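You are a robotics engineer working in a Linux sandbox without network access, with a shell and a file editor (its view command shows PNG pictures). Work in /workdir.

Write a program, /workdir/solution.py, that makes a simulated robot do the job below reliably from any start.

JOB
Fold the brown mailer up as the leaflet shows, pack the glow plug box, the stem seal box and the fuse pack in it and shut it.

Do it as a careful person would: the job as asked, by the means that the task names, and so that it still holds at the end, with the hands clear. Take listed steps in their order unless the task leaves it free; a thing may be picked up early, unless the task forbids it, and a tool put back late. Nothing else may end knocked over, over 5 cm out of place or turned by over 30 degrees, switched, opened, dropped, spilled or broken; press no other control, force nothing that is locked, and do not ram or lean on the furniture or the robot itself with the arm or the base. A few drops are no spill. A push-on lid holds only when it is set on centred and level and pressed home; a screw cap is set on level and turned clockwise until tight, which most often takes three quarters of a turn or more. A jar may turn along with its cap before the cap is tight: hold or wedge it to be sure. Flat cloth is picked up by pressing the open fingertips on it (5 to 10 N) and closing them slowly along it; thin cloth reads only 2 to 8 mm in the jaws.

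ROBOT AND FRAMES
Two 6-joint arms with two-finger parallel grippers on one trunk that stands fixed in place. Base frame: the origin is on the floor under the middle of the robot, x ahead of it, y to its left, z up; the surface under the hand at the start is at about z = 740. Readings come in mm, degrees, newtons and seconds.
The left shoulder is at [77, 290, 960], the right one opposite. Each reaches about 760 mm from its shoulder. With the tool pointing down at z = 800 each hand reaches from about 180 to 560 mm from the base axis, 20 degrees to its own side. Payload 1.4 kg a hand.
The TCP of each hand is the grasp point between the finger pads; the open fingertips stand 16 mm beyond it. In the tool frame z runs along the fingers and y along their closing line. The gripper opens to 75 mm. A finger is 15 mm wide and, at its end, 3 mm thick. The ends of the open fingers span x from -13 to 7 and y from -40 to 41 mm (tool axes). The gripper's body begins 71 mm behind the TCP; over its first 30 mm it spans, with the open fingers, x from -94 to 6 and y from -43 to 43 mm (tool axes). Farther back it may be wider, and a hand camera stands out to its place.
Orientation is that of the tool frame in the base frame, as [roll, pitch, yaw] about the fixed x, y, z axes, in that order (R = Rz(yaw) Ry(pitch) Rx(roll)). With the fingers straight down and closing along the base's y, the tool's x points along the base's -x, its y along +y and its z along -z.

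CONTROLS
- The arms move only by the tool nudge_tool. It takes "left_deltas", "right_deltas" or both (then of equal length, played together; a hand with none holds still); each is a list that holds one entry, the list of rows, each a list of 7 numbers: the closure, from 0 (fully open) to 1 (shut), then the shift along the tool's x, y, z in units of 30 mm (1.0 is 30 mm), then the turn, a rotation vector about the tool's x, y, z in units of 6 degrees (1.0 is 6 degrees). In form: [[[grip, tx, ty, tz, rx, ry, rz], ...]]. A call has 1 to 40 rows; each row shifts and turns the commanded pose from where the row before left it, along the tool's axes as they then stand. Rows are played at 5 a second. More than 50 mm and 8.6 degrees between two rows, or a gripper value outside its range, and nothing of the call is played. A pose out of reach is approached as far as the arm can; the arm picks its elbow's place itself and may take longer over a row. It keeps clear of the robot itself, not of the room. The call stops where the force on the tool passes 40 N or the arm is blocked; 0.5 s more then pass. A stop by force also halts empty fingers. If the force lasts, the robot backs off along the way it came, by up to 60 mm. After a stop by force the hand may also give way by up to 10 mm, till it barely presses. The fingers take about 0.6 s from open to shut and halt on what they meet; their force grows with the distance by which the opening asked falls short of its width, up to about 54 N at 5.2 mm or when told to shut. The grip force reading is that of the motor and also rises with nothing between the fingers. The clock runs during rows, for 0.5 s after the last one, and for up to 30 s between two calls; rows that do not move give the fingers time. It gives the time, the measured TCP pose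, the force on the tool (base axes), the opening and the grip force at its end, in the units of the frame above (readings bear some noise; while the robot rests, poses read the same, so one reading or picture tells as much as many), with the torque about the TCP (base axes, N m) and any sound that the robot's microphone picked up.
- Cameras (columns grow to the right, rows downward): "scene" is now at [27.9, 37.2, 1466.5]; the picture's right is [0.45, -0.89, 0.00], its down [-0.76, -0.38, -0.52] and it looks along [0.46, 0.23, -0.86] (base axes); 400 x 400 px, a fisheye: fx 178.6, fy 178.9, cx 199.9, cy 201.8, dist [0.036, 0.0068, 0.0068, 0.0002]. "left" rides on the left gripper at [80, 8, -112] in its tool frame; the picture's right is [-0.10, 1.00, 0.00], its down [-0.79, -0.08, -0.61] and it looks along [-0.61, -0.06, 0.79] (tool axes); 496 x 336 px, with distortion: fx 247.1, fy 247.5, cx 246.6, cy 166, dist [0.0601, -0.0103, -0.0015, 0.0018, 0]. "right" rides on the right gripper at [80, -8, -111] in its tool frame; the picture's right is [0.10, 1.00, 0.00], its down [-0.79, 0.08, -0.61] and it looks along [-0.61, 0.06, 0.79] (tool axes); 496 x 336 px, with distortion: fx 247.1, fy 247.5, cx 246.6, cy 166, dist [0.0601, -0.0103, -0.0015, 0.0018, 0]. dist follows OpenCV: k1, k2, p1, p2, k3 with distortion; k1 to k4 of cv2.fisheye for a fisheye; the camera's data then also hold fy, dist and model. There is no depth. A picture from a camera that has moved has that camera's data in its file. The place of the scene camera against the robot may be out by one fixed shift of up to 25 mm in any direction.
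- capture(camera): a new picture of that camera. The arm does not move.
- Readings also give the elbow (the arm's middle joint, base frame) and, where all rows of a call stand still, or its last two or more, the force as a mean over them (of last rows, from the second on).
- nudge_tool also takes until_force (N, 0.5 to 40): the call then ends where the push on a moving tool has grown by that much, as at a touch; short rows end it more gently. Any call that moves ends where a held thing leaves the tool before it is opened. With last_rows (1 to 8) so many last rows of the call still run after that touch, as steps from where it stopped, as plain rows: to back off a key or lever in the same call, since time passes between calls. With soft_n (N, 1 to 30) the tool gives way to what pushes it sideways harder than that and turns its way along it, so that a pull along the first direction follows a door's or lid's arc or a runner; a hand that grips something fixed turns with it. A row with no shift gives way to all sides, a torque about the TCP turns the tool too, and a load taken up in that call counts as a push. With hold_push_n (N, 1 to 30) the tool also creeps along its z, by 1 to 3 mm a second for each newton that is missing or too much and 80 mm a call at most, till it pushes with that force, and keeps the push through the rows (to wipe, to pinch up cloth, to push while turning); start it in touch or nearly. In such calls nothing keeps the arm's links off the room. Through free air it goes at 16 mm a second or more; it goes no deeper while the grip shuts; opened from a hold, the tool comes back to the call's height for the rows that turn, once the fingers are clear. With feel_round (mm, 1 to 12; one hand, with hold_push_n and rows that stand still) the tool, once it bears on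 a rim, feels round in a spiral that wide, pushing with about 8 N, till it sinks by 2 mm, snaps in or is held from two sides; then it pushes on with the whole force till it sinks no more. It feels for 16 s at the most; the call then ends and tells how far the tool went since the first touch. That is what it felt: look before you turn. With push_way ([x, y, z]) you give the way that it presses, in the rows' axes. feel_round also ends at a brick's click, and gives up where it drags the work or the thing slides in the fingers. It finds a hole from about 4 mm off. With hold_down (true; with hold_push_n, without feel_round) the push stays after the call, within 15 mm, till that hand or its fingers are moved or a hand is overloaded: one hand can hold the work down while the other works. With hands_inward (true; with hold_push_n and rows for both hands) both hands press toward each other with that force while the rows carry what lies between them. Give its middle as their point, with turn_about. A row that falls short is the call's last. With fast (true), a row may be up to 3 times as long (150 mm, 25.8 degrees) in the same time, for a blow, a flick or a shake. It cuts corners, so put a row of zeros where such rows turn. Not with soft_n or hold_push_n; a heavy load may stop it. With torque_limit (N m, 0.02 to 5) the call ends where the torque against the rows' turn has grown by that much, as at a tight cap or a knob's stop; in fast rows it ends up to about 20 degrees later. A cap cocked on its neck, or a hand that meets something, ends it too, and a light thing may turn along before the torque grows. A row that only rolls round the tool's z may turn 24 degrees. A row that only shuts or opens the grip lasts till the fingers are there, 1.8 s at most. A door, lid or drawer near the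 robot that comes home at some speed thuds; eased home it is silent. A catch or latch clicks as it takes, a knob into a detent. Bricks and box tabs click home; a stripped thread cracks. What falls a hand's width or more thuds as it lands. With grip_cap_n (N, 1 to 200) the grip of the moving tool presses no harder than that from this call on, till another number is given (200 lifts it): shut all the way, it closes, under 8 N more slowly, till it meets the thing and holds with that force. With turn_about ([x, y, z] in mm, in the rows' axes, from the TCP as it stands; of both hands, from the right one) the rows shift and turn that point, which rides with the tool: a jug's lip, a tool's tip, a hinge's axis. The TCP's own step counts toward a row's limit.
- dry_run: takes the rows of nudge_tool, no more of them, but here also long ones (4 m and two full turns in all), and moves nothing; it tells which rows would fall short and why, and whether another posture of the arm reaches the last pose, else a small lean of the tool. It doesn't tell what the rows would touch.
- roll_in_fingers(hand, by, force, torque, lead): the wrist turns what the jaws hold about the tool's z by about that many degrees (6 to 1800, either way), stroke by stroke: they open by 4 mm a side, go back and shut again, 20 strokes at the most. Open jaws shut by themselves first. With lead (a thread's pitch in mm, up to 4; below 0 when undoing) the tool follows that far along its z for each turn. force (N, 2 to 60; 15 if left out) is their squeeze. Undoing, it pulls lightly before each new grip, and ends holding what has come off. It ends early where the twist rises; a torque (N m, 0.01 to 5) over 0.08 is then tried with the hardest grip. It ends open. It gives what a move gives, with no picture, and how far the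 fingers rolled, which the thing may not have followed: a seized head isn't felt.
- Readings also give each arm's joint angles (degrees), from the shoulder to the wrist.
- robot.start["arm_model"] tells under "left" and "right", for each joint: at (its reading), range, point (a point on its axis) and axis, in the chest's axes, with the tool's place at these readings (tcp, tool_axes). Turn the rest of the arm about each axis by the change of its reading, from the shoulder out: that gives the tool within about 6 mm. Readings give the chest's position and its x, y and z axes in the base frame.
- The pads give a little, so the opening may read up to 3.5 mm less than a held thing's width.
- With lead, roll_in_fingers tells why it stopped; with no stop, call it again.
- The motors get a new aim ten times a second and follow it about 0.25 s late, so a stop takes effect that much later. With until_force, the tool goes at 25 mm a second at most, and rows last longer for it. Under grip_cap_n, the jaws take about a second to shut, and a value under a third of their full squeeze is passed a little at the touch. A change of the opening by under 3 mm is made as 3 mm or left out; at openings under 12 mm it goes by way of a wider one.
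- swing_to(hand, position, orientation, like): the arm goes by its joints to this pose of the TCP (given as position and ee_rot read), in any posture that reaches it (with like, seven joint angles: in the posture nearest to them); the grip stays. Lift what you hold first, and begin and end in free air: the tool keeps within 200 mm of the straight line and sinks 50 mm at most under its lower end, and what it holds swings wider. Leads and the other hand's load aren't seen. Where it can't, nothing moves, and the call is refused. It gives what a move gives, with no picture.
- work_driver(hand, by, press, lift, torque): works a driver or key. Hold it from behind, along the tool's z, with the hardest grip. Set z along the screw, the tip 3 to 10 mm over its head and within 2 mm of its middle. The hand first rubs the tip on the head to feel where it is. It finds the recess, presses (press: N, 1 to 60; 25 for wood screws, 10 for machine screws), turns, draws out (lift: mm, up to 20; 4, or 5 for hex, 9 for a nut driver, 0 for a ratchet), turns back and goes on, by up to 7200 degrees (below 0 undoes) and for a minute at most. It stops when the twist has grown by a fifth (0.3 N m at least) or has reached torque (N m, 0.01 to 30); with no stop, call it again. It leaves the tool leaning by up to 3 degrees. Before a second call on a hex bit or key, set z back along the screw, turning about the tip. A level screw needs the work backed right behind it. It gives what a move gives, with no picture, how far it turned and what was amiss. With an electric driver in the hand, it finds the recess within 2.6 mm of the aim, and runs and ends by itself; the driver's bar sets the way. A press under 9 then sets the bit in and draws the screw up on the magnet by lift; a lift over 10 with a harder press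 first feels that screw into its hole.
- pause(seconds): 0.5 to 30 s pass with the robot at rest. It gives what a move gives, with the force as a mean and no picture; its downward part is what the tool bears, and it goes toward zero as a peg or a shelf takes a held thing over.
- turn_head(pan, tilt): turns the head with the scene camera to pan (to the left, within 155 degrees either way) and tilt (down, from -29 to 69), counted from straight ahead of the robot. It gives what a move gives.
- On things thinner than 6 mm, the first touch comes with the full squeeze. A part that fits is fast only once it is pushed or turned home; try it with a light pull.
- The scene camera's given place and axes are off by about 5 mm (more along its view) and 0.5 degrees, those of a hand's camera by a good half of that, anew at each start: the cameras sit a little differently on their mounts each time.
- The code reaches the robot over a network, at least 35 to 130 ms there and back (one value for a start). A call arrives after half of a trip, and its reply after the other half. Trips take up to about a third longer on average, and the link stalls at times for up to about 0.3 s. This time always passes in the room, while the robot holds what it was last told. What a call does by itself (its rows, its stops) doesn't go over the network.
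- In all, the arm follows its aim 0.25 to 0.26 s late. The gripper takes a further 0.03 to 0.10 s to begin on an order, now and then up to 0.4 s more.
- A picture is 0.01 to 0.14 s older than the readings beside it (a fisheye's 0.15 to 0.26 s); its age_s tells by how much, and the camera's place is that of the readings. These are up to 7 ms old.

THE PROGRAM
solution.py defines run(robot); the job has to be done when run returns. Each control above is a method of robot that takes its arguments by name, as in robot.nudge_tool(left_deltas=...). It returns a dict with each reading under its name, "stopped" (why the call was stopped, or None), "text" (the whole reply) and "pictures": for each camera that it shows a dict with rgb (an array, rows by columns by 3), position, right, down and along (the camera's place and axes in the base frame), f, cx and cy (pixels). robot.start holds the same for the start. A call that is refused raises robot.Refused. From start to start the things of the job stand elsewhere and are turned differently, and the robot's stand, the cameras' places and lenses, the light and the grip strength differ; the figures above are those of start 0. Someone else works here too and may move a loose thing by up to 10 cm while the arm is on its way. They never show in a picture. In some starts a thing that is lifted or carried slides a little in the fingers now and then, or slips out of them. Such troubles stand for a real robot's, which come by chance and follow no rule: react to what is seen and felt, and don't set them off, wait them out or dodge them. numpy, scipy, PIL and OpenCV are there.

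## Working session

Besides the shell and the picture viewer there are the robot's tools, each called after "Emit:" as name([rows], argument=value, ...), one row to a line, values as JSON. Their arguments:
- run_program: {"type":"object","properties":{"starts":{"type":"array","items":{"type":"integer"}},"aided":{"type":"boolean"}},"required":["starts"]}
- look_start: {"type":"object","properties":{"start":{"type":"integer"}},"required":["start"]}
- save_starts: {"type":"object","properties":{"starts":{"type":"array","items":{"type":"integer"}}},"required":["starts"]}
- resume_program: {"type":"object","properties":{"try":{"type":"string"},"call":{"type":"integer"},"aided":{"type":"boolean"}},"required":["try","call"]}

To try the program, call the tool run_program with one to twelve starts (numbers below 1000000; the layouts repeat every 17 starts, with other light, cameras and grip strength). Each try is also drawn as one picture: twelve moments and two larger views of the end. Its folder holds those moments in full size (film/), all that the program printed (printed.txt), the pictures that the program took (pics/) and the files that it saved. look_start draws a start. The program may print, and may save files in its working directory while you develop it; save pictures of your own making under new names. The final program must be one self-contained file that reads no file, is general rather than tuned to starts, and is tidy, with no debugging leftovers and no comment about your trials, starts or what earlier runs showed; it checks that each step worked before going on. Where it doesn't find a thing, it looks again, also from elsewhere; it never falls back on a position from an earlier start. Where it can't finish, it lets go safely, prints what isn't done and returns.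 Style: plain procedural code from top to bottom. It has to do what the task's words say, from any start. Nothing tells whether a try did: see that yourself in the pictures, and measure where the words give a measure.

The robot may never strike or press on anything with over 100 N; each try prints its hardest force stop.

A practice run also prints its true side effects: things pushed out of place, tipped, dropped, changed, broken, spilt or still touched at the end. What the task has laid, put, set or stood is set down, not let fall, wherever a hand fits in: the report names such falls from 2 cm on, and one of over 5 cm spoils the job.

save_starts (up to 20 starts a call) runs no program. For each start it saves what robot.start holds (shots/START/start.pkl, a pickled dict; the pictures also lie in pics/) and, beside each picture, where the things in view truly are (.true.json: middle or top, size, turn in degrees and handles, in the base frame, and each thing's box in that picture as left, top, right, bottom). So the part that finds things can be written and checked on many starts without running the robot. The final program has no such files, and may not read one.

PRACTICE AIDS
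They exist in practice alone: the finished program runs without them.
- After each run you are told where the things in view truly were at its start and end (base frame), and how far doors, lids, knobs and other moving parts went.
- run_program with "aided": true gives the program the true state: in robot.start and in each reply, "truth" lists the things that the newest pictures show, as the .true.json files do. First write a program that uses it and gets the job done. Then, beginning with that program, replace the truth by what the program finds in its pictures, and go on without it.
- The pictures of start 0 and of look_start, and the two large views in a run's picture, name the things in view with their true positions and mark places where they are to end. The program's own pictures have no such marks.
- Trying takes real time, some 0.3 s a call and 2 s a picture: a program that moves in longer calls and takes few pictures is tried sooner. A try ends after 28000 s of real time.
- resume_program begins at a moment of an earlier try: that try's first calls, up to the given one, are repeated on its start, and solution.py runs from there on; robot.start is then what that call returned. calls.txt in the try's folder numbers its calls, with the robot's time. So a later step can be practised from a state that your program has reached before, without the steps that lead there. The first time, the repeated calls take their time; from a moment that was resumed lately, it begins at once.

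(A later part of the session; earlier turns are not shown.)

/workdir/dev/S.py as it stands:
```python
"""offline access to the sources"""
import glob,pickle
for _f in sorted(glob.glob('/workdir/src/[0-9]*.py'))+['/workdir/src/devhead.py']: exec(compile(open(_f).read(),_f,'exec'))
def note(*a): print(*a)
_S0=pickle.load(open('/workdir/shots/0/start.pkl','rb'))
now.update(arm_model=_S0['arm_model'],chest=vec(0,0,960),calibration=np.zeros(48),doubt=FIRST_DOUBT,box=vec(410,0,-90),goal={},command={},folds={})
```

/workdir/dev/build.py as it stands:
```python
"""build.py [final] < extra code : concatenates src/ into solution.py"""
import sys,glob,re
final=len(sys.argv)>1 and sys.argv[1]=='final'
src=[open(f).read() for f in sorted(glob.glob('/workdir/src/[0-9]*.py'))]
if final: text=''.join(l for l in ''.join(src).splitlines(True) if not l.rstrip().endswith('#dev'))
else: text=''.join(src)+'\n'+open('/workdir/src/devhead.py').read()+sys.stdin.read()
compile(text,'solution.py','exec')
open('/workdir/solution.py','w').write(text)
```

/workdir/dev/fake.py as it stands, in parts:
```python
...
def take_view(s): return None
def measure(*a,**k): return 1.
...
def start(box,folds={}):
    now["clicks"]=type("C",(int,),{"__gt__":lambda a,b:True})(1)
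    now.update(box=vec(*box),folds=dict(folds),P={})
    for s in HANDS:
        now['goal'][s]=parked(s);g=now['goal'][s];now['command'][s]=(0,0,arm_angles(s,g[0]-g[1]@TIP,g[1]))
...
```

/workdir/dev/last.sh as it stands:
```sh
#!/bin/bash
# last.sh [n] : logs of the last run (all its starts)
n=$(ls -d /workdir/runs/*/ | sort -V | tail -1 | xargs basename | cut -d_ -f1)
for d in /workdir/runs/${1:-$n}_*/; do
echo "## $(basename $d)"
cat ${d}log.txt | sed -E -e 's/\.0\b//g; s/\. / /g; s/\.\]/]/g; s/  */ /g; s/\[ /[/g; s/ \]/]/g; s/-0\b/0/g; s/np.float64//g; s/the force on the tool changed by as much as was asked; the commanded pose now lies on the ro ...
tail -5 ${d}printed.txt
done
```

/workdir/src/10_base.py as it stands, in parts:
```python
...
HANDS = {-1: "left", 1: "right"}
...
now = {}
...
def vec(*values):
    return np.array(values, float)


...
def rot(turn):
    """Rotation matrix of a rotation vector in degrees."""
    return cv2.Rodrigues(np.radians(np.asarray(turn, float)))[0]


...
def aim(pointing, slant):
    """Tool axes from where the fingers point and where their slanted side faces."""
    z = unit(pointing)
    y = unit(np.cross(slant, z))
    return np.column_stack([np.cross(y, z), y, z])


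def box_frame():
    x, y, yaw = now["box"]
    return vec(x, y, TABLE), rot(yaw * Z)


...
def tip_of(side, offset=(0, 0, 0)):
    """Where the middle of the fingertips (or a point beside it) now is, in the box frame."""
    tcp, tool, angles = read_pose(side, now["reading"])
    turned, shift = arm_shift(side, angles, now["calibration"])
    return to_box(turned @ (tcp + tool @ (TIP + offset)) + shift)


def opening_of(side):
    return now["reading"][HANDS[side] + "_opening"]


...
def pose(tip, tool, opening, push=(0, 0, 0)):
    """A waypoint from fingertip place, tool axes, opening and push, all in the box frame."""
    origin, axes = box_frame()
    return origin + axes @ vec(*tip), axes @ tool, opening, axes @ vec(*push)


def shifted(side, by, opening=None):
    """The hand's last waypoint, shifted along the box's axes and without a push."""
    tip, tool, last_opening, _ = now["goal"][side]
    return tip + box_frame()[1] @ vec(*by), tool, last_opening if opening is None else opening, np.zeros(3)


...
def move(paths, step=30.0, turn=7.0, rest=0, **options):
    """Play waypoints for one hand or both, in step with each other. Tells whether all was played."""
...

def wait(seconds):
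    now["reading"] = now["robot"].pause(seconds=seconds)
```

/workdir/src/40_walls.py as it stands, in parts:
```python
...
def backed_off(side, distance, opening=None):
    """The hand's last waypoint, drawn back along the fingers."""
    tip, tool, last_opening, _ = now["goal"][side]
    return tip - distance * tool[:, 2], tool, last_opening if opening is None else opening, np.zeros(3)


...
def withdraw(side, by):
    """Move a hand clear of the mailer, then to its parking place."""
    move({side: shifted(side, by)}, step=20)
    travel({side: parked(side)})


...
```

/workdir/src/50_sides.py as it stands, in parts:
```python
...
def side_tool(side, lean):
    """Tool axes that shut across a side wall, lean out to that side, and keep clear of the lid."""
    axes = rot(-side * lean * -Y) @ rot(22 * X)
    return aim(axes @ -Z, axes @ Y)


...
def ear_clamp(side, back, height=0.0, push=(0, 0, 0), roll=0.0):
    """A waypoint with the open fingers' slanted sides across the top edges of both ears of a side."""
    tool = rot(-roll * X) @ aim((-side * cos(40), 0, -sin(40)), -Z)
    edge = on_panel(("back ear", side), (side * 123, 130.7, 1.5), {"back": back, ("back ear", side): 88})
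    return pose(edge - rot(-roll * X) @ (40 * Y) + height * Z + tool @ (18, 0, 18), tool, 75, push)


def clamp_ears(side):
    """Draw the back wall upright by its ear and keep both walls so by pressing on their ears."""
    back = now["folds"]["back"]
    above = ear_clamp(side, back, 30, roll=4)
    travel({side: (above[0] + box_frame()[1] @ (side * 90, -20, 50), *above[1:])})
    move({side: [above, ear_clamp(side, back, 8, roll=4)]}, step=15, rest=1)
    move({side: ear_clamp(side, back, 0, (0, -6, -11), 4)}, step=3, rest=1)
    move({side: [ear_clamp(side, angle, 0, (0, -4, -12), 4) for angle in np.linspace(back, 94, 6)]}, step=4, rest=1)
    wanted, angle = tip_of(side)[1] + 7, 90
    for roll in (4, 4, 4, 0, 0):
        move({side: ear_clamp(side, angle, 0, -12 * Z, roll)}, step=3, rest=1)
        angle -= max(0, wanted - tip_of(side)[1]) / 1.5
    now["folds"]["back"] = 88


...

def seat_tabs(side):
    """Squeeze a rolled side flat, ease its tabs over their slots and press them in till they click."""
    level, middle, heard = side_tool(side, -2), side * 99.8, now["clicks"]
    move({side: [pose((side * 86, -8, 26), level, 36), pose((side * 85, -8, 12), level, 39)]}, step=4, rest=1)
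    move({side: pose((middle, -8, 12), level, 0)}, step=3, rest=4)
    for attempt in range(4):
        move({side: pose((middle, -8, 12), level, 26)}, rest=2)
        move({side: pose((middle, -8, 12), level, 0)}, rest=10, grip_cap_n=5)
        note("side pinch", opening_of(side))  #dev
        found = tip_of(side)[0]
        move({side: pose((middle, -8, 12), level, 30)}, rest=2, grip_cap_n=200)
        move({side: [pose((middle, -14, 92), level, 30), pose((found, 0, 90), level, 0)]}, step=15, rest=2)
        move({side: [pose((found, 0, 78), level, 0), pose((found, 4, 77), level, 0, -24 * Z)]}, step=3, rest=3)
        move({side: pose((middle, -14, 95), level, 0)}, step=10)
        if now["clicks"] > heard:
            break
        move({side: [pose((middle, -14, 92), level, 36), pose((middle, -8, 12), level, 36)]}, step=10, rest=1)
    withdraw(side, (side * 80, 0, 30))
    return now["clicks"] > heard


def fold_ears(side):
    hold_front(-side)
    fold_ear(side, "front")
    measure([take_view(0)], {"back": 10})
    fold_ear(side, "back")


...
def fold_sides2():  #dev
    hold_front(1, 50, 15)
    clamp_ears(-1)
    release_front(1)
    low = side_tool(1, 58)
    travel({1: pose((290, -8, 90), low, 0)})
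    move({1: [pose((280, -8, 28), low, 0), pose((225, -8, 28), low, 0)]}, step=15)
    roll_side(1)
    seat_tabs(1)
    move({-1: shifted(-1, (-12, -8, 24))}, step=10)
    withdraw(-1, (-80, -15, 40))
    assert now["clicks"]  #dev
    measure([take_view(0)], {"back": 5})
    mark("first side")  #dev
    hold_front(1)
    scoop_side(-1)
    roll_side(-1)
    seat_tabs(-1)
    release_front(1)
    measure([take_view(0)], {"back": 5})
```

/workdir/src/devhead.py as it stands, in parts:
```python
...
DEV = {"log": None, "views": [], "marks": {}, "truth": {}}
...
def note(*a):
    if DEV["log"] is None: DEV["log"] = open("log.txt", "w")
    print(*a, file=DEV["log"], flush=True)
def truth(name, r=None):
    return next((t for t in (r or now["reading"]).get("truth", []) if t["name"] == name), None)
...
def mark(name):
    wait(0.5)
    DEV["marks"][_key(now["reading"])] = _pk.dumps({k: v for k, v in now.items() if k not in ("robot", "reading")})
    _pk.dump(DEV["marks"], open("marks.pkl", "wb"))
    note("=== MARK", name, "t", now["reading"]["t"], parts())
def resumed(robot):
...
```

```bash
cd /workdir && for n in 043 044 048; do dev/last.sh $n | grep -E "##|clamp_ears|release_fr" | cut -c1-200 | head -16; done
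```

```text
## 043_start0
438 clamp_ears l[-77 39 86] e[-1 -2 1] F[0 0 -2] o75 | box(401,-2,-92) B=57 F=88 Lbe=83 Rbe=88 Ro=38
440 clamp_ears l[-76 39 75] e[-1 -2 -1] F[1 -1 -11] o75 | box(401,-2,-92) B=54 F=88 Lbe=87 Rbe=88 Ro=38
444 clamp_ears l[-76 -10 71] e[-1 -4 -3] F[2 -1 -9] o75 | box(401,-2,-92) B=92 F=88 Lbe=89 Rbe=88 Ro=38
445 clamp_ears l[-76 -8 72] e[-1 -4 -3] F[0 4 -8] o75 | box(401,-2,-93) B=92 F=88 Lbe=89 Rbe=88 Ro=38
446 clamp_ears l[-76 -5 73] e[-1 -3 -3] F[1 5 -11] o75 | box(401,-2,-93) B=90 F=88 Lbe=89 Rbe=88 Ro=38
447 clamp_ears l[-75 -8 70] e[0 -6 -3] F[6 0 -18] o75 | box(401,-3,-92) B=92 F=88 Lbe=88 Rbe=88 Ro=38
448 release_fron r[51 -61 57] e[1 0 3] F[1 -1 0] o39 | box(401,-3,-92) B=92 F=89 Lbe=88 Rbe=88 Ro=38
450 release_fron r[62 -61 103] e[-1 0 1] F[1 0 2] o39 | box(401,-3,-92) B=91 F=89 Lbe=88 Rbe=88 Ro=38
532 release_fron r[51 -62 68] e[-19 -1 14] F[-3 6 -25] o39 | box(419,4,-91) B=92 F=83 Lbe=78 Ri=47 Ro=78 Rt=63
534 release_fron r[91 -62 96] e[-3 0 -2] F[1 0 3] o40 | box(421,-7,-90) B=75 F=76 Lbe=78 Ri=34 Ro=51 Rt=57
## 044_start0
438 clamp_ears l[-77 39 86] e[-2 -2 1] F[0 1 -2] o75 | box(401,-2,-92 z2 t2) B=57 F=87 Lbe=83 Ro=38
440 clamp_ears l[-76 41 75] e[-1 -1 -2] F[2 -1 -10] o75 | box(401,-2,-93 z2 t2) B=52 F=87 Lbe=87 Ro=38
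444 clamp_ears l[-75 -11 72] e[0 -5 -2] F[1 -3 -9] o75 | box(401,-3,-92 z2 t1) B=92 F=87 Lbe=90 Ro=38
445 clamp_ears l[-76 -8 73] e[-1 -4 -2] F[0 5 -8] o75 | box(401,-3,-92 z2 t1) B=92 F=87 Lbe=90 Ro=38
446 clamp_ears l[-76 -6 74] e[-1 -4 -2] F[1 6 -10] o75 | box(401,-2,-92 z2 t1) B=90 F=87 Lbe=90 Ro=38
447 clamp_ears l[-75 -9 71] e[0 -7 -2] F[4 -1 -14] o75 | box(402,-3,-92 z2 t1) B=91 F=88 Lbe=90 Ro=38
448 release_fron r[52 -61 57] e[2 1 3] F[-2 1 0] o40 | box(402,-3,-92) B=91 F=88 Lbe=90 Ro=37
450 release_fron r[63 -61 103] e[0 1 1] F[1 -1 1] o40 | box(402,-3,-92) B=91 F=88 Lbe=90 Ro=37
## 048_start0
438 clamp_ears l[-77 39 86] e[-1 -2 1] F[0 -1 -1] o75 | box(400,-2,-92) B=57 F=88 Lbe=83 Ro=38
440 clamp_ears l[-76 40 74] e[-1 -1 -3] F[2 -1 -11] o75 | box(400,-2,-92) B=53 F=88 Lbe=87 Ro=38
444 clamp_ears l[-76 -10 70] e[-1 -4 -4] F[3 -1 -12] o75 | box(400,-2,-92) B=92 F=88 Lbe=89 Ro=38
445 clamp_ears l[-76 -6 71] e[-1 -5 -4] F[2 5 -11] o74 | box(400,-2,-93) B=91 F=88 Lbe=89 Ro=38
446 clamp_ears l[-76 -4 72] e[-1 -4 -4] F[3 6 -13] o74 | box(400,-2,-93) B=89 F=88 Lbe=89 Ro=38
447 clamp_ears l[-76 -3 72] e[-1 -4 -4] F[1 6 -12] o74 | box(401,-2,-93) B=89 F=88 Lbe=89 Ro=38
448 clamp_ears l[-76 -7 71] e[-1 -8 -3] F[2 0 -12] o75 | box(401,-3,-93) B=92 F=89 Lbe=87 Ro=38
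449 clamp_ears l[-76 -5 70] e[-1 -9 -4] F[2 7 -12] o75 | box(402,-3,-93) B=92 F=89 Lbe=87 Ro=38
451 release_fron r[51 -61 57] e[1 1 3] F[0 2 -1] o39 | box(402,-3,-93) B=92 F=89 Lbe=87 Ro=38
452 release_fron r[63 -61 103] e[0 1 1] F[1 0 2] o39 | box(402,-3,-93) B=92 F=89 Lbe=87 Ro=38
```

```bash
cd /workdir && python3 - <<'E'
import re
p='src/50_sides.py';s=open(p).read()
a=s.index('    wanted, angle = tip_of(side)[1] + 7, 90');b=s.index('    now["folds"]["back"] = 88\n')
s=s[:a]+'''    wanted, angle = tip_of(side)[1] + 11, 87
    for _ in range(5):
        move({side: ear_clamp(side, angle, 0, -12 * Z, 4)}, step=3, rest=1)
        short = wanted - tip_of(side)[1]
        if short < 1:
            break
        angle -= short / 1.5
    move({side: ear_clamp(side, angle, 0, -12 * Z)}, step=3, rest=1)
'''+s[b:]
a=s.index('def seat_tabs');b=s.index('def fold_ears')
s=s[:a]+'''def seat_tabs(side):
    """Squeeze a rolled side flat, bear on its top with the palm and pinch it till its tabs click home."""
    level, middle, heard = side_tool(side, -2), side * 99.7, now["clicks"]
    move({side: [pose((side * 86, -8, 26), level, 36), pose((side * 85, -8, 12), level, 39)]}, step=4, rest=1)
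    move({side: pose((middle, -8, 12), level, 0)}, step=3, rest=4)
    move({side: pose((middle, -8, 12), level, 22)}, rest=2)
    palm, height = rot(35 * X) @ aim(-Z, Y), 17.0
    move({side: [pose((middle, -4, 24), level, 22), pose((middle, 18, 28), palm, 22)]}, step=6, turn=4, rest=1)
    pinches_left = 8
    while pinches_left:
        height = bear_down(side, (middle, 18, height), palm, 18, 19)
        move({side: pose((middle, 18, height), palm, 0)}, rest=4)
        move({side: pose((middle, 18, height), palm, 18)}, rest=3)
        pinches_left = min(pinches_left - 1, 2 if now["clicks"] > heard else 8)
    move({side: pose((middle, 18, 24), palm, 30)}, step=5, rest=1)
    move({side: backed_off(side, 75)}, step=15)
    withdraw(side, (side * 80, 0, 30))
    return now["clicks"] > heard


'''+s[b:]
open(p,'w').write(s)
p='src/10_base.py';s=open(p).read()
s=s.replace('''def wait(seconds):''','''def push_of(side):
    """The force with which a hand pushes, in the box frame."""
    return -vec(*now["reading"][HANDS[side] + "_contact_force"]) @ box_frame()[1]


def bear_down(side, tip, tool, opening, force):
    """Lower a hand from a place till it presses down with a force. Returns the height that it is then told."""
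    x, y, height = tip
    for _ in range(10):
        move({side: pose((x, y, height), tool, opening)}, step=4, rest=1)
        missing = force + push_of(side)[2]
        if missing < 2:
            break
        height -= min(missing / 4, 3)
    return height


def wait(seconds):''')
open(p,'w').write(s)
E
python3 dev/build.py <<'E'
def run(robot):
    resumed(robot)
    fold_sides2()
    mark("sides")
E
grep -n pause runs/042_start0/calls.txt | tail -3
```

```text
104:104 247.0 s pause
111:111 260.5 s pause
167:167 420.6 s pause
```

Emit:
resume_program(try="042_start0", call=167, aided=true)

```text
start 0: the program crashed; ended at 499 s after 37 calls; force stops 1, the hardest at 40 N; side effects: parts mailer right side is still touched; parts mailer right inner is still touched; parts mailer left front ear is still touched; parts mailer left back ear is still touched; parts mailer right roll is still touched; picture: runs/051_start0/film.png
truly, at the start (base frame, mm): brown mailer middle [425.0, 25.0, 741.0], turned -102.0 degrees; glow plug box middle [462.0, 378.0, 748.0], turned -87.0 degrees; brown mailer inside top [428.0, 24.0, 743.0], turned -102.0 degrees; stem seal box middle [365.0, -343.0, 748.0], turned 170.0 degrees; fuse pack middle [514.0, -360.0, 748.0], turned 35.0 degrees; brown mailer right inner wall middle [380.0, -190.0, 741.0], turned to 0.0 degrees (shut 90.0, open 0.0); brown mailer right wall top middle [388.0, -151.0, 741.0], turned to 0.0 degrees (shut 90.0, open 0.0); brown mailer left front ear middle [356.0, 170.0, 741.0], turned to -0.0 degrees (shut 90.0, open 0.0); brown mailer front wall middle [329.0, 45.0, 741.0], turned to 0.0 degrees (shut 90.0, open 0.0); brown mailer right outer wall middle [396.0,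 -112.0, 741.0], turned to 0.0 degrees (shut 90.0, open 0.0); brown mailer right front ear middle [304.0, -80.0, 741.0], turned to -0.0 degrees (shut 90.0, open 0.0); brown mailer left outer wall middle [453.0, 162.0, 741.0], turned to 0.0 degrees (shut 90.0, open 0.0); brown mailer right back ear middle [493.0, -120.0, 741.0], turned to 0.0 degrees (shut 90.0, open 0.0); brown mailer left wall top middle [461.0, 201.0, 741.0], turned to 0.0 degrees (shut 90.0, open 0.0); brown mailer left inner wall middle [469.0, 239.0, 741.0], turned to 0.0 degrees (shut 90.0, open 0.0); brown mailer left back ear middle [545.0, 130.0, 741.0], turned to 0.0 degrees (shut 90.0, open 0.0)
truly, at the end (base frame, mm): brown mailer middle [408.0, 5.0, 741.0], turned -92.0 degrees; glow plug box middle [462.0, 378.0, 748.0], turned -87.0 degrees; brown mailer inside top [412.0, 5.0, 743.0], turned -92.0 degrees; stem seal box middle [365.0, -343.0, 748.0], turned 170.0 degrees; fuse pack middle [514.0, -360.0, 748.0], turned 35.0 degrees; brown mailer right outer wall middle [406.0, -98.0, 778.0], turned to 90.0 degrees (shut 90.0, open 0.0); brown mailer right inner wall middle [406.0, -92.0, 781.0], turned to 111.7 degrees (shut 90.0, open 0.0); brown mailer right front ear middle [370.0, -94.0, 778.0], turned to 89.6 degrees (shut 90.0, open 0.0); brown mailer right wall top middle [406.0, -95.0, 816.0], turned to 68.4 degrees (shut 90.0, open 0.0); brown mailer left lid wing middle [484.0, 123.0, 874.0], turned to -0.7 degrees (shut 90.0, open 0.0); brown mailer left outer wall middle [412.0, 145.0, 742.0], turned to 0.1 degrees (shut 90.0, open 0.0); brown mailer front wall middle [345.0, 7.0, 778.0], turned to 86.3 degrees (shut 90.0, open 0.0); brown mailer back wall middle [473.0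, 3.0, 778.0], turned to 85.8 degrees (shut 90.0, open 0.0); brown mailer lid middle [480.0, 3.0, 874.0], turned to -0.3 degrees (shut 90.0, open 0.0); brown mailer right lid wing middle [477.0, -116.0, 874.0], turned to 0.0 degrees (shut 90.0, open 0.0); brown mailer left wall top middle [413.0, 185.0, 742.0], turned to -0.0 degrees (shut 90.0, open 0.0)
truly, parts that move: brown mailer right inner wall turns from 90 (shut) to 0 (open) degrees: 0 at the start, 0 to 113.1 on the way, 111.7 at the end; brown mailer right wall top turns from 90 (shut) to 0 (open) degrees: 0 at the start, 0 to 68.4 on the way, 68.4 at the end; brown mailer left front ear turns from 90 (shut) to 0 (open) degrees: -0 at the start, -0 to -0 on the way, -0 at the end; brown mailer front wall turns from 90 (shut) to 0 (open) degrees: 0 at the start, 0 to 87.6 on the way, 86.3 at the end; brown mailer right outer wall turns from 90 (shut) to 0 (open) degrees: 0 at the start, 0 to 90.4 on the way, 90 at the end; brown mailer right front ear turns from 90 (shut) to 0 (open) degrees: -0 at the start, -0 to 89.6 on the way, 89.6 at the end; brown mailer left outer wall turns from 90 (shut) to 0 (open) degrees: 0 at the start, 0 to 0.5 on the way, 0.1 at the end; brown mailer right back ear turns from 90 (shut) to 0 (open) degrees: 0 at the start, 0 to 0 on the way, 0 at the end
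Traceback (most recent call last):
  File "solution.py", line 1025, in run
    fold_sides2()
    ~~~~~~~~~~~^^
  File "solution.py", line 970, in fold_sides2
    seat_tabs(1)
    ~~~~~~~~~^^^
  File "solution.py", line 936, in seat_tabs
    move({side: pose((middle, 18, height), palm, 0)}, rest=4)
    ~~~~^^^^^^^^^^^^^^^^^^^^^^^^^^^^^^^^^^^^^^^^^^^^^^^^^^^^^
  File "solution.py", line 236, in move
    assert not DEV.get("strict", 1)  #dev
           ^^^^^^^^^^^^^^^^^^^^^^^^
AssertionError
```

```bash
cd /workdir && dev/last.sh | cut -c1-190 | grep -v -E "travel|withdraw"
```

```text
## 051_start0
resumed 042_start0/marks.pkl 0.8
429 hold_front r[51 -66 58] e[1 -2 4] F[0 0 -2] o40 | box(398,-2,-93) B=55 F=76 Lbe=83 Ro=38
431 hold_front r[50 -64 57] e[0 -1 3] F[-4 1 0] o2 | box(398,-3,-92 z2 t1) B=57 F=87 Lbe=83 Ro=38
hold 2.5
432 hold_front r[50 -60 58] e[0 2 4] F[-2 3 -1] o2 | box(401,-2,-92 z2 t2) B=57 F=87 Lbe=83 Ro=38
438 clamp_ears l[-77 39 86] e[-2 -2 1] F[0 0 -2] o75 | box(401,-2,-92 z2 t2) B=57 F=87 Lbe=83 Ro=38
440 clamp_ears l[-76 40 74] e[-1 -2 -2] F[2 -2 -11] o75 | box(401,-2,-92 z2 t2) B=54 F=87 Lbe=88 Ro=38
444 clamp_ears l[-75 -10 71] e[0 -4 -3] F[1 -2 -11] o74 | box(402,-3,-92 z2 t1) B=92 F=87 Lbe=91 Ro=38
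445 clamp_ears l[-76 -3 73] e[0 -6 -4] F[1 6 -12] o74 | box(401,-3,-92 z2 t1) B=89 F=87 Lbe=91 Ro=38
446 clamp_ears l[-76 2 74] e[-1 -4 -3] F[1 6 -11] o75 | box(401,-3,-92 z2 t1) B=85 F=87 Lbe=91 Ro=38
447 clamp_ears l[-76 -2 72] e[0 -7 -3] F[2 0 -13] o75 | box(402,-3,-92 z2 t1) B=87 F=88 Lbe=91 Ro=38
449 release_fron r[51 -61 57] e[1 0 3] F[-1 0 0] o40 | box(402,-3,-92) B=86 F=86 Lbe=91 Ro=37
450 release_fron r[62 -61 103] e[-1 1 1] F[1 0 1] o40 | box(402,-3,-92) B=86 F=86 Lbe=91 Ro=37
462 fold_sides2 r[224 -15 30] e[-1 -7 2] F[-1 -1 2] o0 | box(402,-3,-92) B=86 F=86 Lbe=91 Ro=37
468 roll_side r[89 -12 97] e[1 -4 6] F[-3 0 -4] o55 | box(402,-3,-92) B=86 F=86 Lbe=91 Ri=14 Ro=90
472 roll_side r[86 -4 45] e[-3 4 8] F[0 1 -1] o31 | box(405,2,-92) B=86 F=86 Lbe=95 Ri=49 Ro=90 stopped in row 17 (right hand): the held thing left the tool; the commanded pose is now the me
474 move l[-75 3 72] e[0 -3 -3] F[3 7 -16] o74 r[85 -4 41] e[-4 4 4] F[-2 0 -5] o31 | box(405,2,-92) B=85 F=86 Lbe=97 Ri=50 Ro=90
477 seat_tabs r[83 -6 14] e[-2 2 2] F[0 0 -2] o40 | box(405,2,-92) B=85 F=86 Lbe=97 Ri=59 Ro=90
479 seat_tabs r[94 -5 14] e[-5 3 2] F[1 -1 -5] o8 | box(405,6,-93) B=86 F=86 Lbe=103 Ri=113 Ro=90
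480 seat_tabs r[96 -6 12] e[-4 2 0] F[2 -2 2] o22 | box(405,6,-93) B=86 F=86 Lbe=103 Ri=105 Ro=90
482 seat_tabs r[97 13 25] e[-3 -5 -3] F[3 -2 1] o21 | box(407,5,-92) B=86 F=86 Lbe=103 Ri=105 Ro=90
484 bear_down r[96 17 19] e[-4 -1 2] F[1 0 -2] o18 | box(407,5,-92) B=86 F=86 Lbe=103 Ri=105 Ro=90
485 bear_down r[95 18 16] e[-4 0 2] F[0 1 -2] o18 | box(407,5,-92) B=86 F=86 Lbe=103 Ri=105 Ro=90
486 bear_down r[95 18 15] e[-4 0 4] F[-1 5 -12] o18 | box(407,5,-92) B=86 F=86 Lbe=103 Ri=105 Ro=90
487 bear_down r[96 18 14] e[-4 0 5] F[-4 9 -20] o18 | box(407,5,-92) B=86 F=86 Lbe=102 Ri=104 Ro=90
489 seat_tabs r[96 18 15] e[-4 0 5] F[-1 5 -18] o8 | box(408,5,-92) B=86 F=86 Lbe=103 Ri=112 Ro=90
490 seat_tabs r[92 20 15] e[-8 2 6] F[1 4 -17] o18 | box(408,5,-92) B=86 F=86 Lbe=103 Ri=107 Ro=90
491 bear_down r[92 20 15] e[-8 2 6] F[-2 5 -17] o18 | box(408,5,-92) B=86 F=86 Lbe=103 Ri=107 Ro=90
492 bear_down r[92 20 15] e[-8 2 6] F[-1 4 -17] o18 | box(408,5,-92) B=86 F=86 Lbe=103 Ri=107 Ro=90
493 bear_down r[92 20 15] e[-8 2 7] F[0 4 -19] o18 | box(408,5,-92) B=86 F=86 Lbe=103 Ri=107 Ro=90
495 seat_tabs r[96 20 15] e[-4 2 7] F[0 4 -20] o8 | box(408,5,-92) B=86 F=86 Lbe=103 Ri=112 Ro=90
497 seat_tabs r[92 21 15] e[-8 3 7] F[-2 7 -19] o18 | box(408,5,-92) B=86 F=86 Lbe=103 Ri=107 Ro=90
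498 bear_down r[92 21 15] e[-8 3 7] F[-4 7 -20] o18 | box(408,5,-92) B=86 F=86 Lbe=103 Ri=107 Ro=90
499 seat_tabs r[95 22 17] e[-5 4 9] F[0 3 -6] o8 | box(408,5,-92) B=86 F=86 Lbe=103 Ri=112 Ro=90 stops so far: 1, the hardest at 40 N stopped in row 1 (right hand): the force on the tool pas
    ~~~~^^^^^^^^^^^^^^^^^^^^^^^^^^^^^^^^^^^^^^^^^^^^^^^^^^^^^
  File "solution.py", line 236, in move
    assert not DEV.get("strict", 1)  #dev
           ^^^^^^^^^^^^^^^^^^^^^^^^
AssertionError
```

```bash
cd /workdir && python3 - <<'E'
p='src/50_sides.py';s=open(p).read()
s=s.replace('''    move({side: pose((middle, -8, 12), level, 0)}, step=3, rest=4)
    move({side: pose((middle, -8, 12), level, 22)}, rest=2)
''','''    move({side: [pose((side * (105 - opening / 2), -8, 12), level, opening) for opening in (33, 27, 21, 15)]}, step=2)
    move({side: pose((middle, -8, 12), level, 0)}, step=3, rest=4)
    now["box"][:2] += box_frame()[1][:2, 0] * (tip_of(side)[0] - middle)
    move({side: pose((middle, -8, 12), level, 22)}, rest=2)
''')
s=s.replace('''    pinches_left = 8
''','''    mark("palm")  #dev
    if DEV.get("x"): return DEV["x"]()  #dev
    pinches_left = 8
''')
open(p,'w').write(s)
E
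cat > /tmp/x.py <<'E'
def st(tag):
    r=now["reading"]; g=lambda n:(truth("brown mailer right "+n) or {}).get("now")
    note(tag,'o',opening_of(1),'g',r["right_gripper_force"],'tip',tip_of(1),'F',push_of(1).round(),'i',g("inner wall"),'t',g("wall top"),'c',now["clicks"])
def exp():
    global report
    now["robot"].capture(camera="scene")
    report=lambda *a:None
    side=1; middle=99.7; palm=rot(35 * X) @ aim(-Z, Y); h=17
    for force in (9,18):
        h=bear_down(side,(middle,18,h),palm,18,force); st('down')
        for o in (11,10,9,8,7,6,4):
            move({side: pose((middle, 18, h), palm, o)}, rest=4); st(o)
            move({side: pose((middle, 18, h), palm, 15)}, rest=2); st('  open')
            if now["clicks"]: raise SystemExit
    raise SystemExit
def run(robot):
    resumed(robot)
    DEV["x"]=exp
    try: fold_sides2()
    except SystemExit: pass
E
python3 dev/build.py < /tmp/x.py
```

```text
(no output)
```

Emit:
resume_program(try="042_start0", call=167, aided=true)

```text
start 0: the program ran to its end; ended at 503 s after 39 calls; force stops 0; side effects: parts mailer left front ear is still touched; parts mailer left back ear is still touched; parts mailer right roll is still touched; picture: runs/052_start0/film.png
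truly, at the start (base frame, mm): brown mailer middle [425.0, 25.0, 741.0], turned -102.0 degrees; glow plug box middle [462.0, 378.0, 748.0], turned -87.0 degrees; brown mailer inside top [428.0, 24.0, 743.0], turned -102.0 degrees; stem seal box middle [365.0, -343.0, 748.0], turned 170.0 degrees; fuse pack middle [514.0, -360.0, 748.0], turned 35.0 degrees; brown mailer right inner wall middle [380.0, -190.0, 741.0], turned to 0.0 degrees (shut 90.0, open 0.0); brown mailer right wall top middle [388.0, -151.0, 741.0], turned to 0.0 degrees (shut 90.0, open 0.0); brown mailer left front ear middle [356.0, 170.0, 741.0], turned to -0.0 degrees (shut 90.0, open 0.0); brown mailer front wall middle [329.0, 45.0, 741.0], turned to 0.0 degrees (shut 90.0, open 0.0); brown mailer right outer wall middle [396.0, -112.0, 741.0], turned to 0.0 degrees (shut 90.0, open 0.0); brown mailer right front ear middle [304.0, -80.0, 741.0], turned to -0.0 degrees (shut 90.0, open 0.0); brown mailer left outer wall middle [453.0, 162.0, 741.0], turned to 0.0 degrees (shut 90.0, open 0.0); brown mailer right back ear middle [493.0, -120.0, 741.0], turned to 0.0 degrees (shut 90.0, open 0.0); brown mailer left wall top middle [461.0, 201.0, 741.0], turned to 0.0 degrees (shut 90.0, open 0.0); brown mailer left inner wall middle [469.0, 239.0, 741.0], turned to 0.0 degrees (shut 90.0, open 0.0); brown mailer left back ear middle [545.0, 130.0, 741.0], turned to 0.0 degrees (shut 90.0, open 0.0)
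truly, at the end (base frame, mm): brown mailer middle [405.0, 3.0, 741.0], turned -93.0 degrees; glow plug box middle [462.0, 378.0, 748.0], turned -87.0 degrees; brown mailer inside top [409.0, 3.0, 743.0], turned -93.0 degrees; stem seal box middle [365.0, -343.0, 748.0], turned 170.0 degrees; fuse pack middle [514.0, -360.0, 748.0], turned 35.0 degrees; brown mailer right outer wall middle [400.0, -100.0, 778.0], turned to 89.7 degrees (shut 90.0, open 0.0); brown mailer right inner wall middle [401.0, -93.0, 780.0], turned to 98.8 degrees (shut 90.0, open 0.0); brown mailer right front ear middle [366.0, -95.0, 777.0], turned to 89.6 degrees (shut 90.0, open 0.0); brown mailer right wall top middle [400.0, -97.0, 815.0], turned to 80.6 degrees (shut 90.0, open 0.0); brown mailer left lid wing middle [481.0, 119.0, 874.0], turned to -1.4 degrees (shut 90.0, open 0.0); brown mailer left outer wall middle [412.0, 143.0, 742.0], turned to 0.1 degrees (shut 90.0, open 0.0); brown mailer front wall middle [343.0, 7.0, 778.0], turned to 88.6 degrees (shut 90.0, open 0.0); brown mailer back wall middle [469.0, 0.0, 778.0], turned to 87.0 degrees (shut 90.0, open 0.0); brown mailer lid middle [475.0, 0.0, 874.0], turned to -0.8 degrees (shut 90.0, open 0.0); brown mailer right lid wing middle [469.0, -119.0, 874.0], turned to 0.0 degrees (shut 90.0, open 0.0); brown mailer left wall top middle [414.0, 183.0, 742.0], turned to -0.0 degrees (shut 90.0, open 0.0)
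truly, parts that move: brown mailer right inner wall turns from 90 (shut) to 0 (open) degrees: 0 at the start, 0 to 111.1 on the way, 98.8 at the end; brown mailer right wall top turns from 90 (shut) to 0 (open) degrees: 0 at the start, 0 to 80.6 on the way, 80.6 at the end; brown mailer left front ear turns from 90 (shut) to 0 (open) degrees: -0 at the start, -0 to -0 on the way, -0 at the end; brown mailer front wall turns from 90 (shut) to 0 (open) degrees: 0 at the start, 0 to 88.9 on the way, 88.6 at the end; brown mailer right outer wall turns from 90 (shut) to 0 (open) degrees: 0 at the start, 0 to 90.3 on the way, 89.7 at the end; brown mailer right front ear turns from 90 (shut) to 0 (open) degrees: -0 at the start, -0 to 89.6 on the way, 89.6 at the end; brown mailer left outer wall turns from 90 (shut) to 0 (open) degrees: 0 at the start, 0 to 0.5 on the way, 0.1 at the end; brown mailer right back ear turns from 90 (shut) to 0 (open) degrees: 0 at the start, 0 to 0 on the way, 0 at the end
```

```bash
cd /workdir && dev/last.sh | cut -c1-150 | grep -v -E "travel|withdraw" | tail -n +14; grep pause runs/052*/calls.txt | tail -1
```

```text
450 release_fron r[62 -61 103] e[-1 0 1] F[1 0 2] o39 | box(401,-3,-93) B=87 F=88 Lbe=90 Ro=38
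462 fold_sides2 r[225 -14 30] e[0 -6 2] F[-2 -1 4] o0 | box(401,-3,-93) B=87 F=89 Lbe=90 Ro=38
468 roll_side r[88 -12 97] e[1 -4 6] F[-2 0 -3] o55 | box(401,-3,-93) B=87 F=89 Lbe=90 Ri=14 Ro=90
473 roll_side r[86 -5 44] e[-4 3 7] F[-2 3 -3] o31 | box(403,3,-93) B=87 F=89 Lbe=94 Ri=46 Ro=89
475 seat_tabs r[83 -8 16] e[-2 0 4] F[0 1 -2] o39 | box(403,3,-93) B=87 F=89 Lbe=94 Ri=56 Ro=90
477 seat_tabs r[92 -7 16] e[-6 1 4] F[-1 1 1] o22 | box(404,3,-93) B=87 F=88 Lbe=94 Ri=90 Ro=89 stopped in row 6 (right hand): the held thing left the
479 move l[-76 2 71] e[-1 -3 -4] F[3 6 -16] o75 r[95 -6 14] e[-2 2 2] F[1 1 -2] o15 | box(404,4,-93) B=87 F=89 Lbe=95 Ri=106 Ro=90
481 seat_tabs r[97 -6 14] e[-3 2 2] F[0 1 -5] o8 | box(404,4,-93) B=87 F=89 Lbe=96 Ri=111 Ro=90
482 seat_tabs r[99 -7 13] e[-1 1 1] F[-2 3 -2] o22 | box(404,4,-93) B=87 F=89 Lbe=96 Ri=108 Ro=90
484 seat_tabs r[100 15 25] e[0 -3 -3] F[2 -2 2] o22 | box(405,4,-93) B=87 F=89 Lbe=96 Ri=108 Ro=90
=== MARK palm t 485.3 box(405,4,-93) B=87 F=89 Lbe=96 Ri=108 Ro=90
down o 17.7 g 0.5 tip [99.8 16.1 15] F [-4 4 -8] i None t None c 0
11 o 10.9 g 1.1 tip [98.7 17.2 15.3] F [0 0 -9] i None t None c 0
 open o 14.8 g 0.1 tip [98.2 17.9 15.6] F [0 1 -6] i None t None c 0
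10 o 10.5 g 3.5 tip [98.2 17.8 15.5] F [-2 4 -7] i None t None c 0
 open o 14.5 g 0.4 tip [97.7 18.1 15.6] F [-2 3 -5] i None t None c 0
9 o 8.4 g 53.9 tip [99.4 18.6 15.4] F [0 0 -6] i None t None c 0
 open o 15.4 g 0 tip [98.9 18.3 15.3] F [-1 0 -3] i None t None c 0
8 o 8.7 g 32.1 tip [99.7 18.9 14.9] F [-1 1 -5] i None t None c 2
 open o 14.8 g 0.3 tip [99.6 18.9 14.8] F [-3 4 -4] i None t None c 2
193 485.3 s pause
```

```bash
cd /workdir && python3 - <<'E'
p='src/50_sides.py';s=open(p).read()
a=s.index('    mark("palm")');b=s.index('    move({side: pose((middle, 18, 24), palm, 30)}')
s=s[:a]+'''    for force, opening in [(force, opening) for force in (9, 13, 9, 17) for opening in (8, 9, 6, 0)]:
        height = pinch_under_palm(side, height, force, opening)
        if now["clicks"] > heard:
            break
    for _ in range(3):
        height = pinch_under_palm(side, height, 18, 0)
'''+s[b:]
s=s.replace('''    palm, height = rot(35 * X) @ aim(-Z, Y), 17.0
''','''    height = 17.0
''').replace(", palm, ",", PALM_DOWN, ")
s=s.replace('''def seat_tabs(side):''','''PALM_DOWN = rot(35 * X) @ aim(-Z, Y)


def pinch_under_palm(side, height, force, opening):
    """With the fingers astride a side, bear on its top and pinch it once. Returns the height told."""
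    height = bear_down(side, (side * 99.7, 18, height), PALM_DOWN, 15, force)
    move({side: pose((side * 99.7, 18, height), PALM_DOWN, opening)}, rest=4)
    move({side: pose((side * 99.7, 18, height), PALM_DOWN, 15)}, rest=2)
    return height


def seat_tabs(side):''')
s=s.replace("    assert now[\"clicks\"]  #dev\n","")
s=s.replace('''    mark("first side")  #dev
''','''    mark("first side")  #dev
    fold_sides3()  #dev
def fold_sides3():  #dev
''')
open(p,'w').write(s)
E
cat > /tmp/x.py <<'E'
def run(robot):
    resumed(robot)
    side=1; height=12
    for force, opening in [(force, opening) for force in (9, 13, 9, 17) for opening in (8, 9, 6, 0)]:
        height = pinch_under_palm(side, 17 if opening==8 and force==9 else height, force, opening)
        if now["clicks"]: break
    for _ in range(3):
        height = pinch_under_palm(side, height, 18, 0)
    move({side: pose((99.7, 18, 24), PALM_DOWN, 30)}, step=5, rest=1)
    move({side: backed_off(side, 75)}, step=15)
    withdraw(side, (side * 80, 0, 30))
    move({-1: shifted(-1, (-12, -8, 24))}, step=10)
    withdraw(-1, (-80, -15, 40))
    measure([take_view(0)], {"back": 5})
    mark("first side")
    fold_sides3()
    mark("sides")
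E
python3 dev/build.py < /tmp/x.py; cd dev; python3 - <<'E'
from fake import *
import S
S.push_of=lambda s:vec(0,0,-30)
F={"front":88,"back":88,("outer",1):90,("top",1):90,("inner",1):90}
for s in (1,-1):
    F["front ear",s]=88;F["back ear",s]=88
start((404,2,-93),F)
fold_sides3()
E
```

```text
hold_front:17  r inner+:7fin-
hold_front:18  r front:5fin- top+:7fin- inner+:7fin-
hold_front:20  r front:5fin- top+:7fin- inner+:7fin-
scoop_side:74  r front:5fin- top+:7fin- inner+:7fin-
seat_tabs:147  l outer-:0fin+ front ear-:0fin+ top-:0fin+ inner-:4fin+ back ear-:0fin+
seat_tabs:148  l front ear-:0fin+ back ear-:0fin+ outer-:0fin+ top-:0fin+ inner-:5fin+
seat_tabs:149  l front ear-:1fin- back ear-:2fin- outer-:2fin+ top-:0fin- inner-:0fin-
seat_tabs:151  l front ear-:5fin+ back ear-:5fin+ outer-:4fin+ top-:4body inner-:5body
seat_tabs:153  l front ear-:6fin+ back ear-:6fin+ outer-:4fin+ top-:5fin+ inner-:6fin-
bear_down:263  l front ear-:4fin+ back ear-:4fin+ outer-:2body top-:0body inner-:2body
pinch_under_palm:139  l front ear-:1fin+ back ear-:1fin+ outer-:0fin+ top-:0body inner-:0fin-
pinch_under_palm:140  l front ear-:4fin+ back ear-:4fin+ outer-:2body top-:0body inner-:2body
bear_down:263  l front ear-:4fin+ back ear-:4fin+ outer-:2body top-:0body inner-:2body
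pinch_under_palm:139  l front ear-:0fin- back ear-:0fin- outer-:2fin- top-:0fin- inner-:2fin-
pinch_under_palm:140  l front ear-:4fin+ back ear-:4fin+ outer-:2body top-:0body inner-:2body
bear_down:263  l front ear-:4fin+ back ear-:4fin+ outer-:2body top-:0body inner-:2body
pinch_under_palm:139  l front ear-:0fin- back ear-:0fin- outer-:2fin- top-:0fin- inner-:2fin-
pinch_under_palm:140  l front ear-:4fin+ back ear-:4fin+ outer-:2body top-:0body inner-:2body
bear_down:263  l front ear-:4fin+ back ear-:4fin+ outer-:2body top-:0body inner-:2body
pinch_under_palm:139  l front ear-:0fin- back ear-:0fin- outer-:2fin- top-:0fin- inner-:2fin-
pinch_under_palm:140  l front ear-:4fin+ back ear-:4fin+ outer-:2body top-:0body inner-:2body
seat_tabs:160  l top-:7body
withdraw:77  l m13j3
release_front:25  r top+:7fin- inner+:7fin-
withdraw:77  r m13j3
```

```bash
cd /workdir && sed -i 's/^    hold_front(1)$/    hold_front(1, 58, 22)/' src/50_sides.py && python3 dev/build.py < /tmp/x.py
```

```text
(no output)
```

Emit:
resume_program(try="052_start0", call=193, aided=true)

```text
start 0: the program ran to its end; ended at 620 s after 83 calls; force stops 0; side effects: none; picture: runs/053_start0/film.png
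truly, at the start (base frame, mm): brown mailer middle [425.0, 25.0, 741.0], turned -102.0 degrees; glow plug box middle [462.0, 378.0, 748.0], turned -87.0 degrees; brown mailer inside top [428.0, 24.0, 743.0], turned -102.0 degrees; stem seal box middle [365.0, -343.0, 748.0], turned 170.0 degrees; fuse pack middle [514.0, -360.0, 748.0], turned 35.0 degrees; brown mailer right inner wall middle [380.0, -190.0, 741.0], turned to 0.0 degrees (shut 90.0, open 0.0); brown mailer right wall top middle [388.0, -151.0, 741.0], turned to 0.0 degrees (shut 90.0, open 0.0); brown mailer left front ear middle [356.0, 170.0, 741.0], turned to -0.0 degrees (shut 90.0, open 0.0); brown mailer front wall middle [329.0, 45.0, 741.0], turned to 0.0 degrees (shut 90.0, open 0.0); brown mailer right outer wall middle [396.0, -112.0, 741.0], turned to 0.0 degrees (shut 90.0, open 0.0); brown mailer right front ear middle [304.0, -80.0, 741.0], turned to -0.0 degrees (shut 90.0, open 0.0); brown mailer left outer wall middle [453.0, 162.0, 741.0], turned to 0.0 degrees (shut 90.0, open 0.0); brown mailer right back ear middle [493.0, -120.0, 741.0], turned to 0.0 degrees (shut 90.0, open 0.0); brown mailer left wall top middle [461.0, 201.0, 741.0], turned to 0.0 degrees (shut 90.0, open 0.0); brown mailer left inner wall middle [469.0, 239.0, 741.0], turned to 0.0 degrees (shut 90.0, open 0.0); brown mailer left back ear middle [545.0, 130.0, 741.0], turned to 0.0 degrees (shut 90.0, open 0.0)
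truly, at the end (base frame, mm): brown mailer middle [412.0, 2.0, 741.0], turned -94.0 degrees; glow plug box middle [462.0, 378.0, 748.0], turned -87.0 degrees; brown mailer inside top [416.0, 2.0, 743.0], turned -94.0 degrees; stem seal box middle [365.0, -343.0, 748.0], turned 170.0 degrees; fuse pack middle [514.0, -360.0, 748.0], turned 35.0 degrees; brown mailer right lid wing middle [468.0, -121.0, 875.0], turned to 0.0 degrees (shut 90.0, open 0.0)
truly, parts that move: brown mailer right inner wall turns from 90 (shut) to 0 (open) degrees: 0 at the start, 0 to 111.1 on the way, 88.2 at the end; brown mailer right wall top turns from 90 (shut) to 0 (open) degrees: 0 at the start, 0 to 0 on the way, 0 at the end; brown mailer left front ear turns from 90 (shut) to 0 (open) degrees: -0 at the start, -0 to -0 on the way, -0 at the end; brown mailer front wall turns from 90 (shut) to 0 (open) degrees: 0 at the start, 0 to 89.5 on the way, 89.2 at the end; brown mailer right outer wall turns from 90 (shut) to 0 (open) degrees: 0 at the start, 0 to 90.3 on the way, 89.6 at the end; brown mailer right front ear turns from 90 (shut) to 0 (open) degrees: -0 at the start, -0 to -0 on the way, -0 at the end; brown mailer left outer wall turns from 90 (shut) to 0 (open) degrees: 0 at the start, 0 to 90.3 on the way, 89.6 at the end; brown mailer right back ear turns from 90 (shut) to 0 (open) degrees: 0 at the start, 0 to 0 on the way, 0 at the end
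```

```bash
cd /workdir && dev/last.sh | cut -c1-170 | grep -v -E "travel|withdraw|bear_down"; grep pause runs/053*/calls.txt | tail -2
```

```text
## 053_start0
resumed 052_start0/marks.pkl 0.8
492 pinch_under_ r[99 17 15] e[0 -1 2] F[1 1 -8] o9 | box(405,4,-93) B=87 F=89 Lbe=96 Ri=109 Ro=90
493 pinch_under_ r[97 18 15] e[-2 0 2] F[-3 5 -10] o15 | box(405,4,-93) B=87 F=89 Lbe=96 Ri=109 Ro=90
495 pinch_under_ r[99 18 15] e[-1 0 2] F[0 1 -10] o10 | box(405,4,-93) B=87 F=89 Lbe=96 Ri=110 Ro=90
497 pinch_under_ r[98 19 16] e[-1 1 3] F[-1 3 -8] o15 | box(405,4,-93) B=87 F=89 Lbe=96 Ri=109 Ro=90
499 pinch_under_ r[100 19 16] e[0 1 3] F[0 2 -9] o9 | box(405,4,-93) B=87 F=89 Lbe=96 Ri=110 Ro=90
501 pinch_under_ r[99 19 16] e[-1 1 3] F[-1 2 -6] o15 | box(405,4,-93) B=87 F=89 Lbe=96 Ri=110 Ro=90
505 pinch_under_ r[100 20 16] e[0 2 3] F[-3 4 -10] o8 | box(405,3,-93) B=87 F=88 Lbe=96 Ri=107 Ro=90
506 pinch_under_ r[99 20 15] e[-1 2 3] F[-1 0 -5] o15 | box(405,3,-93) B=87 F=88 Lbe=96 Ri=99 Ro=90 heard: click, click
512 pinch_under_ r[100 20 13] e[1 2 6] F[-1 2 -20] o8 | box(405,3,-93) B=87 F=88 Lbe=96 Ri=90 Ro=90
513 pinch_under_ r[98 21 13] e[-2 3 6] F[-4 7 -19] o15 | box(405,3,-93) B=87 F=88 Lbe=96 Ri=89 Ro=90
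516 pinch_under_ r[100 21 13] e[1 3 7] F[-3 5 -19] o8 | box(406,3,-93) B=87 F=88 Lbe=96 Ri=89 Ro=90
517 pinch_under_ r[98 22 14] e[-2 4 7] F[-2 5 -19] o15 | box(406,3,-93) B=87 F=88 Lbe=96 Ri=88 Ro=90
520 pinch_under_ r[100 22 14] e[1 4 7] F[-3 6 -17] o8 | box(406,3,-93) B=87 F=88 Lbe=96 Ri=89 Ro=90
521 pinch_under_ r[98 23 14] e[-2 5 7] F[-2 5 -15] o15 | box(406,3,-93) B=87 F=88 Lbe=96 Ri=88 Ro=90
523 run r[99 17 22] e[0 -1 -2] F[0 0 2] o30 | box(406,3,-93) B=87 F=88 Lbe=96 Ri=88 Ro=90
524 run r[97 -23 85] e[-3 2 0] F[1 -2 1] o30 | box(406,3,-93) B=87 F=88 Lbe=96 Ri=88 Ro=90
530 run l[-86 0 91] e[-2 3 -7] F[0 -2 3] o75 | box(406,3,-93) B=88 F=88 Lbe=83 Ri=88 Ro=90
measured [403.3 7.5 -93] {'back': 87} 78 of 90
=== MARK first side t 536.8 box(406,3,-93) 
545 hold_front r[59 -64 55] e[1 -1 1] F[0 2 -2] o40 | box(406,3,-93) B=88 F=88 Lbe=83 Ri=88
547 hold_front r[59 -64 54] e[1 -1 1] F[-1 0 -4] o2 | box(407,3,-93) B=88 F=88 Lbe=83 Ri=88
hold 2.5
548 hold_front r[58 -59 55] e[0 2 1] F[-1 3 0] o2 | box(410,5,-93) B=88 F=89 Lbe=83 Ri=88
553 scoop_side l[-278 -10 15] e[-3 -2 -1] F[-1 0 -1] o0 r[62 -64 66] e[4 -3 -3] F[0 1 2] o2 | box(404,3,-94 z13 t4) B=88 F=89 Lbe=83 Ri=88
554 scoop_side l[-226 -11 13] e[-1 -3 -3] F[3 -1 2] o0 | box(405,0,-94 z13 t4) B=88 F=89 Lbe=83 Lo=3 Lt=2 Ri=88
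556 scoop_side l[-223 -8 37] e[-2 0 -3] F[2 -3 2] o0 r[55 -60 56] e[-3 1 2] F[-3 3 -2] o2 | box(410,7,-93 z3 t1) B=88 F=89 Lbe=83 Li=7 Lo=14 Lt=8 Ri=88
562 roll_side l[-86 -10 93] e[1 -2 1] F[2 1 -4] o55 | box(410,3,-93) B=88 F=89 Lbe=90 Li=14 Lo=90 Lt=26 Ri=88
566 roll_side l[-83 -3 40] e[6 5 3] F[1 2 -4] o32 | box(410,-1,-94) B=88 F=90 Lbe=90 Li=45 Lo=90 Lt=99 Ri=88
568 seat_tabs l[-82 -6 12] e[3 2 0] F[0 0 -3] o39 | box(410,-1,-94) B=88 F=90 Lbe=90 Li=57 Lo=90 Lt=99 Ri=88
571 seat_tabs l[-96 -6 11] e[2 2 -1] F[1 0 0] o15 | box(410,-1,-94) B=88 F=90 Lbe=90 Li=110 Lo=90 Lt=69 Ri=88 stopped in row 8 (left hand): the held thing left the tool; 
572 move r[61 -61 54] e[3 0 0] F[0 -1 -4] o2 l[-96 -6 11] e[2 2 -1] F[-3 -2 3] o15 | box(410,-1,-94) B=88 F=90 Lbe=90 Li=110 Lo=90 Lt=69 Ri=88
573 seat_tabs l[-96 -7 11] e[4 1 -1] F[-3 -3 1] o8 | box(410,0,-94) B=87 F=90 Lbe=90 Li=110 Lo=90 Lt=70 Ri=88
575 seat_tabs l[-98 -8 11] e[1 0 -1] F[2 1 1] o22 | box(410,0,-94) B=87 F=90 Lbe=90 Li=110 Lo=90 Lt=69 Ri=88
577 seat_tabs l[-100 15 25] e[-1 -3 -3] F[-1 -2 2] o22 | box(410,0,-94) B=88 F=90 Lbe=90 Li=110 Lo=90 Lt=69 Ri=88
584 pinch_under_ l[-99 18 14] e[1 0 3] F[1 2 -8] o9 | box(410,1,-94) B=88 F=90 Lbe=90 Li=106 Lo=90 Lt=74 Ri=88
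585 pinch_under_ l[-98 19 13] e[1 1 3] F[3 3 -4] o15 | box(410,1,-94) B=89 F=90 Lbe=90 Li=99 Lo=90 Lt=80 Ri=88 heard: click, click
592 pinch_under_ l[-100 20 11] e[0 2 6] F[2 3 -20] o8 | box(411,1,-94) B=89 F=89 Lbe=90 Li=90 Lo=90 Lt=90 Ri=88
593 pinch_under_ l[-98 22 12] e[2 4 7] F[2 5 -17] o14 | box(411,1,-94) B=89 F=89 Lbe=90 Li=89 Lo=90 Lt=91 Ri=88
596 pinch_under_ l[-100 22 12] e[0 4 7] F[4 9 -19] o8 | box(412,1,-94) B=89 F=89 Lbe=90 Li=89 Lo=90 Lt=92 Ri=88
598 pinch_under_ l[-98 23 12] e[2 5 7] F[1 5 -16] o15 | box(412,1,-94) B=89 F=89 Lbe=90 Li=88 Lo=90 Lt=91 Ri=88
600 pinch_under_ l[-99 23 12] e[0 5 7] F[2 3 -17] o8 | box(412,1,-94) B=89 F=89 Lbe=90 Li=88 Lo=90 Lt=92 Ri=88
602 pinch_under_ l[-98 24 13] e[2 6 8] F[0 3 -16] o15 | box(412,1,-94) B=89 F=89 Lbe=90 Li=88 Lo=90 Lt=92 Ri=88
604 seat_tabs l[-99 19 23] e[1 1 -1] F[0 0 2] o30 | box(412,2,-94) B=89 F=89 Lbe=90 Li=88 Lo=90 Lt=92 Ri=88
605 seat_tabs l[-96 -21 86] e[3 4 0] F[-1 -2 2] o30 | box(412,2,-94) B=89 F=89 Lbe=90 Li=88 Lo=90 Lt=92 Ri=88
611 release_fron r[54 -60 54] e[0 1 0] F[0 0 -1] o40 | box(412,2,-94) B=89 F=89 Lbe=90 Li=88 Lo=90 Lt=92 Ri=88
613 release_fron r[72 -60 98] e[0 2 -2] F[1 0 2] o40 | box(412,2,-94) B=89 F=89 Lbe=90 Li=88 Lo=90 Lt=92 Ri=88
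measured [408.2 5.9 -93.7] {'back': 87} 51 of 63
=== MARK sides t 620.3 box(412,2,-94) 
230 536.8 s pause
276 620.3 s pause
```

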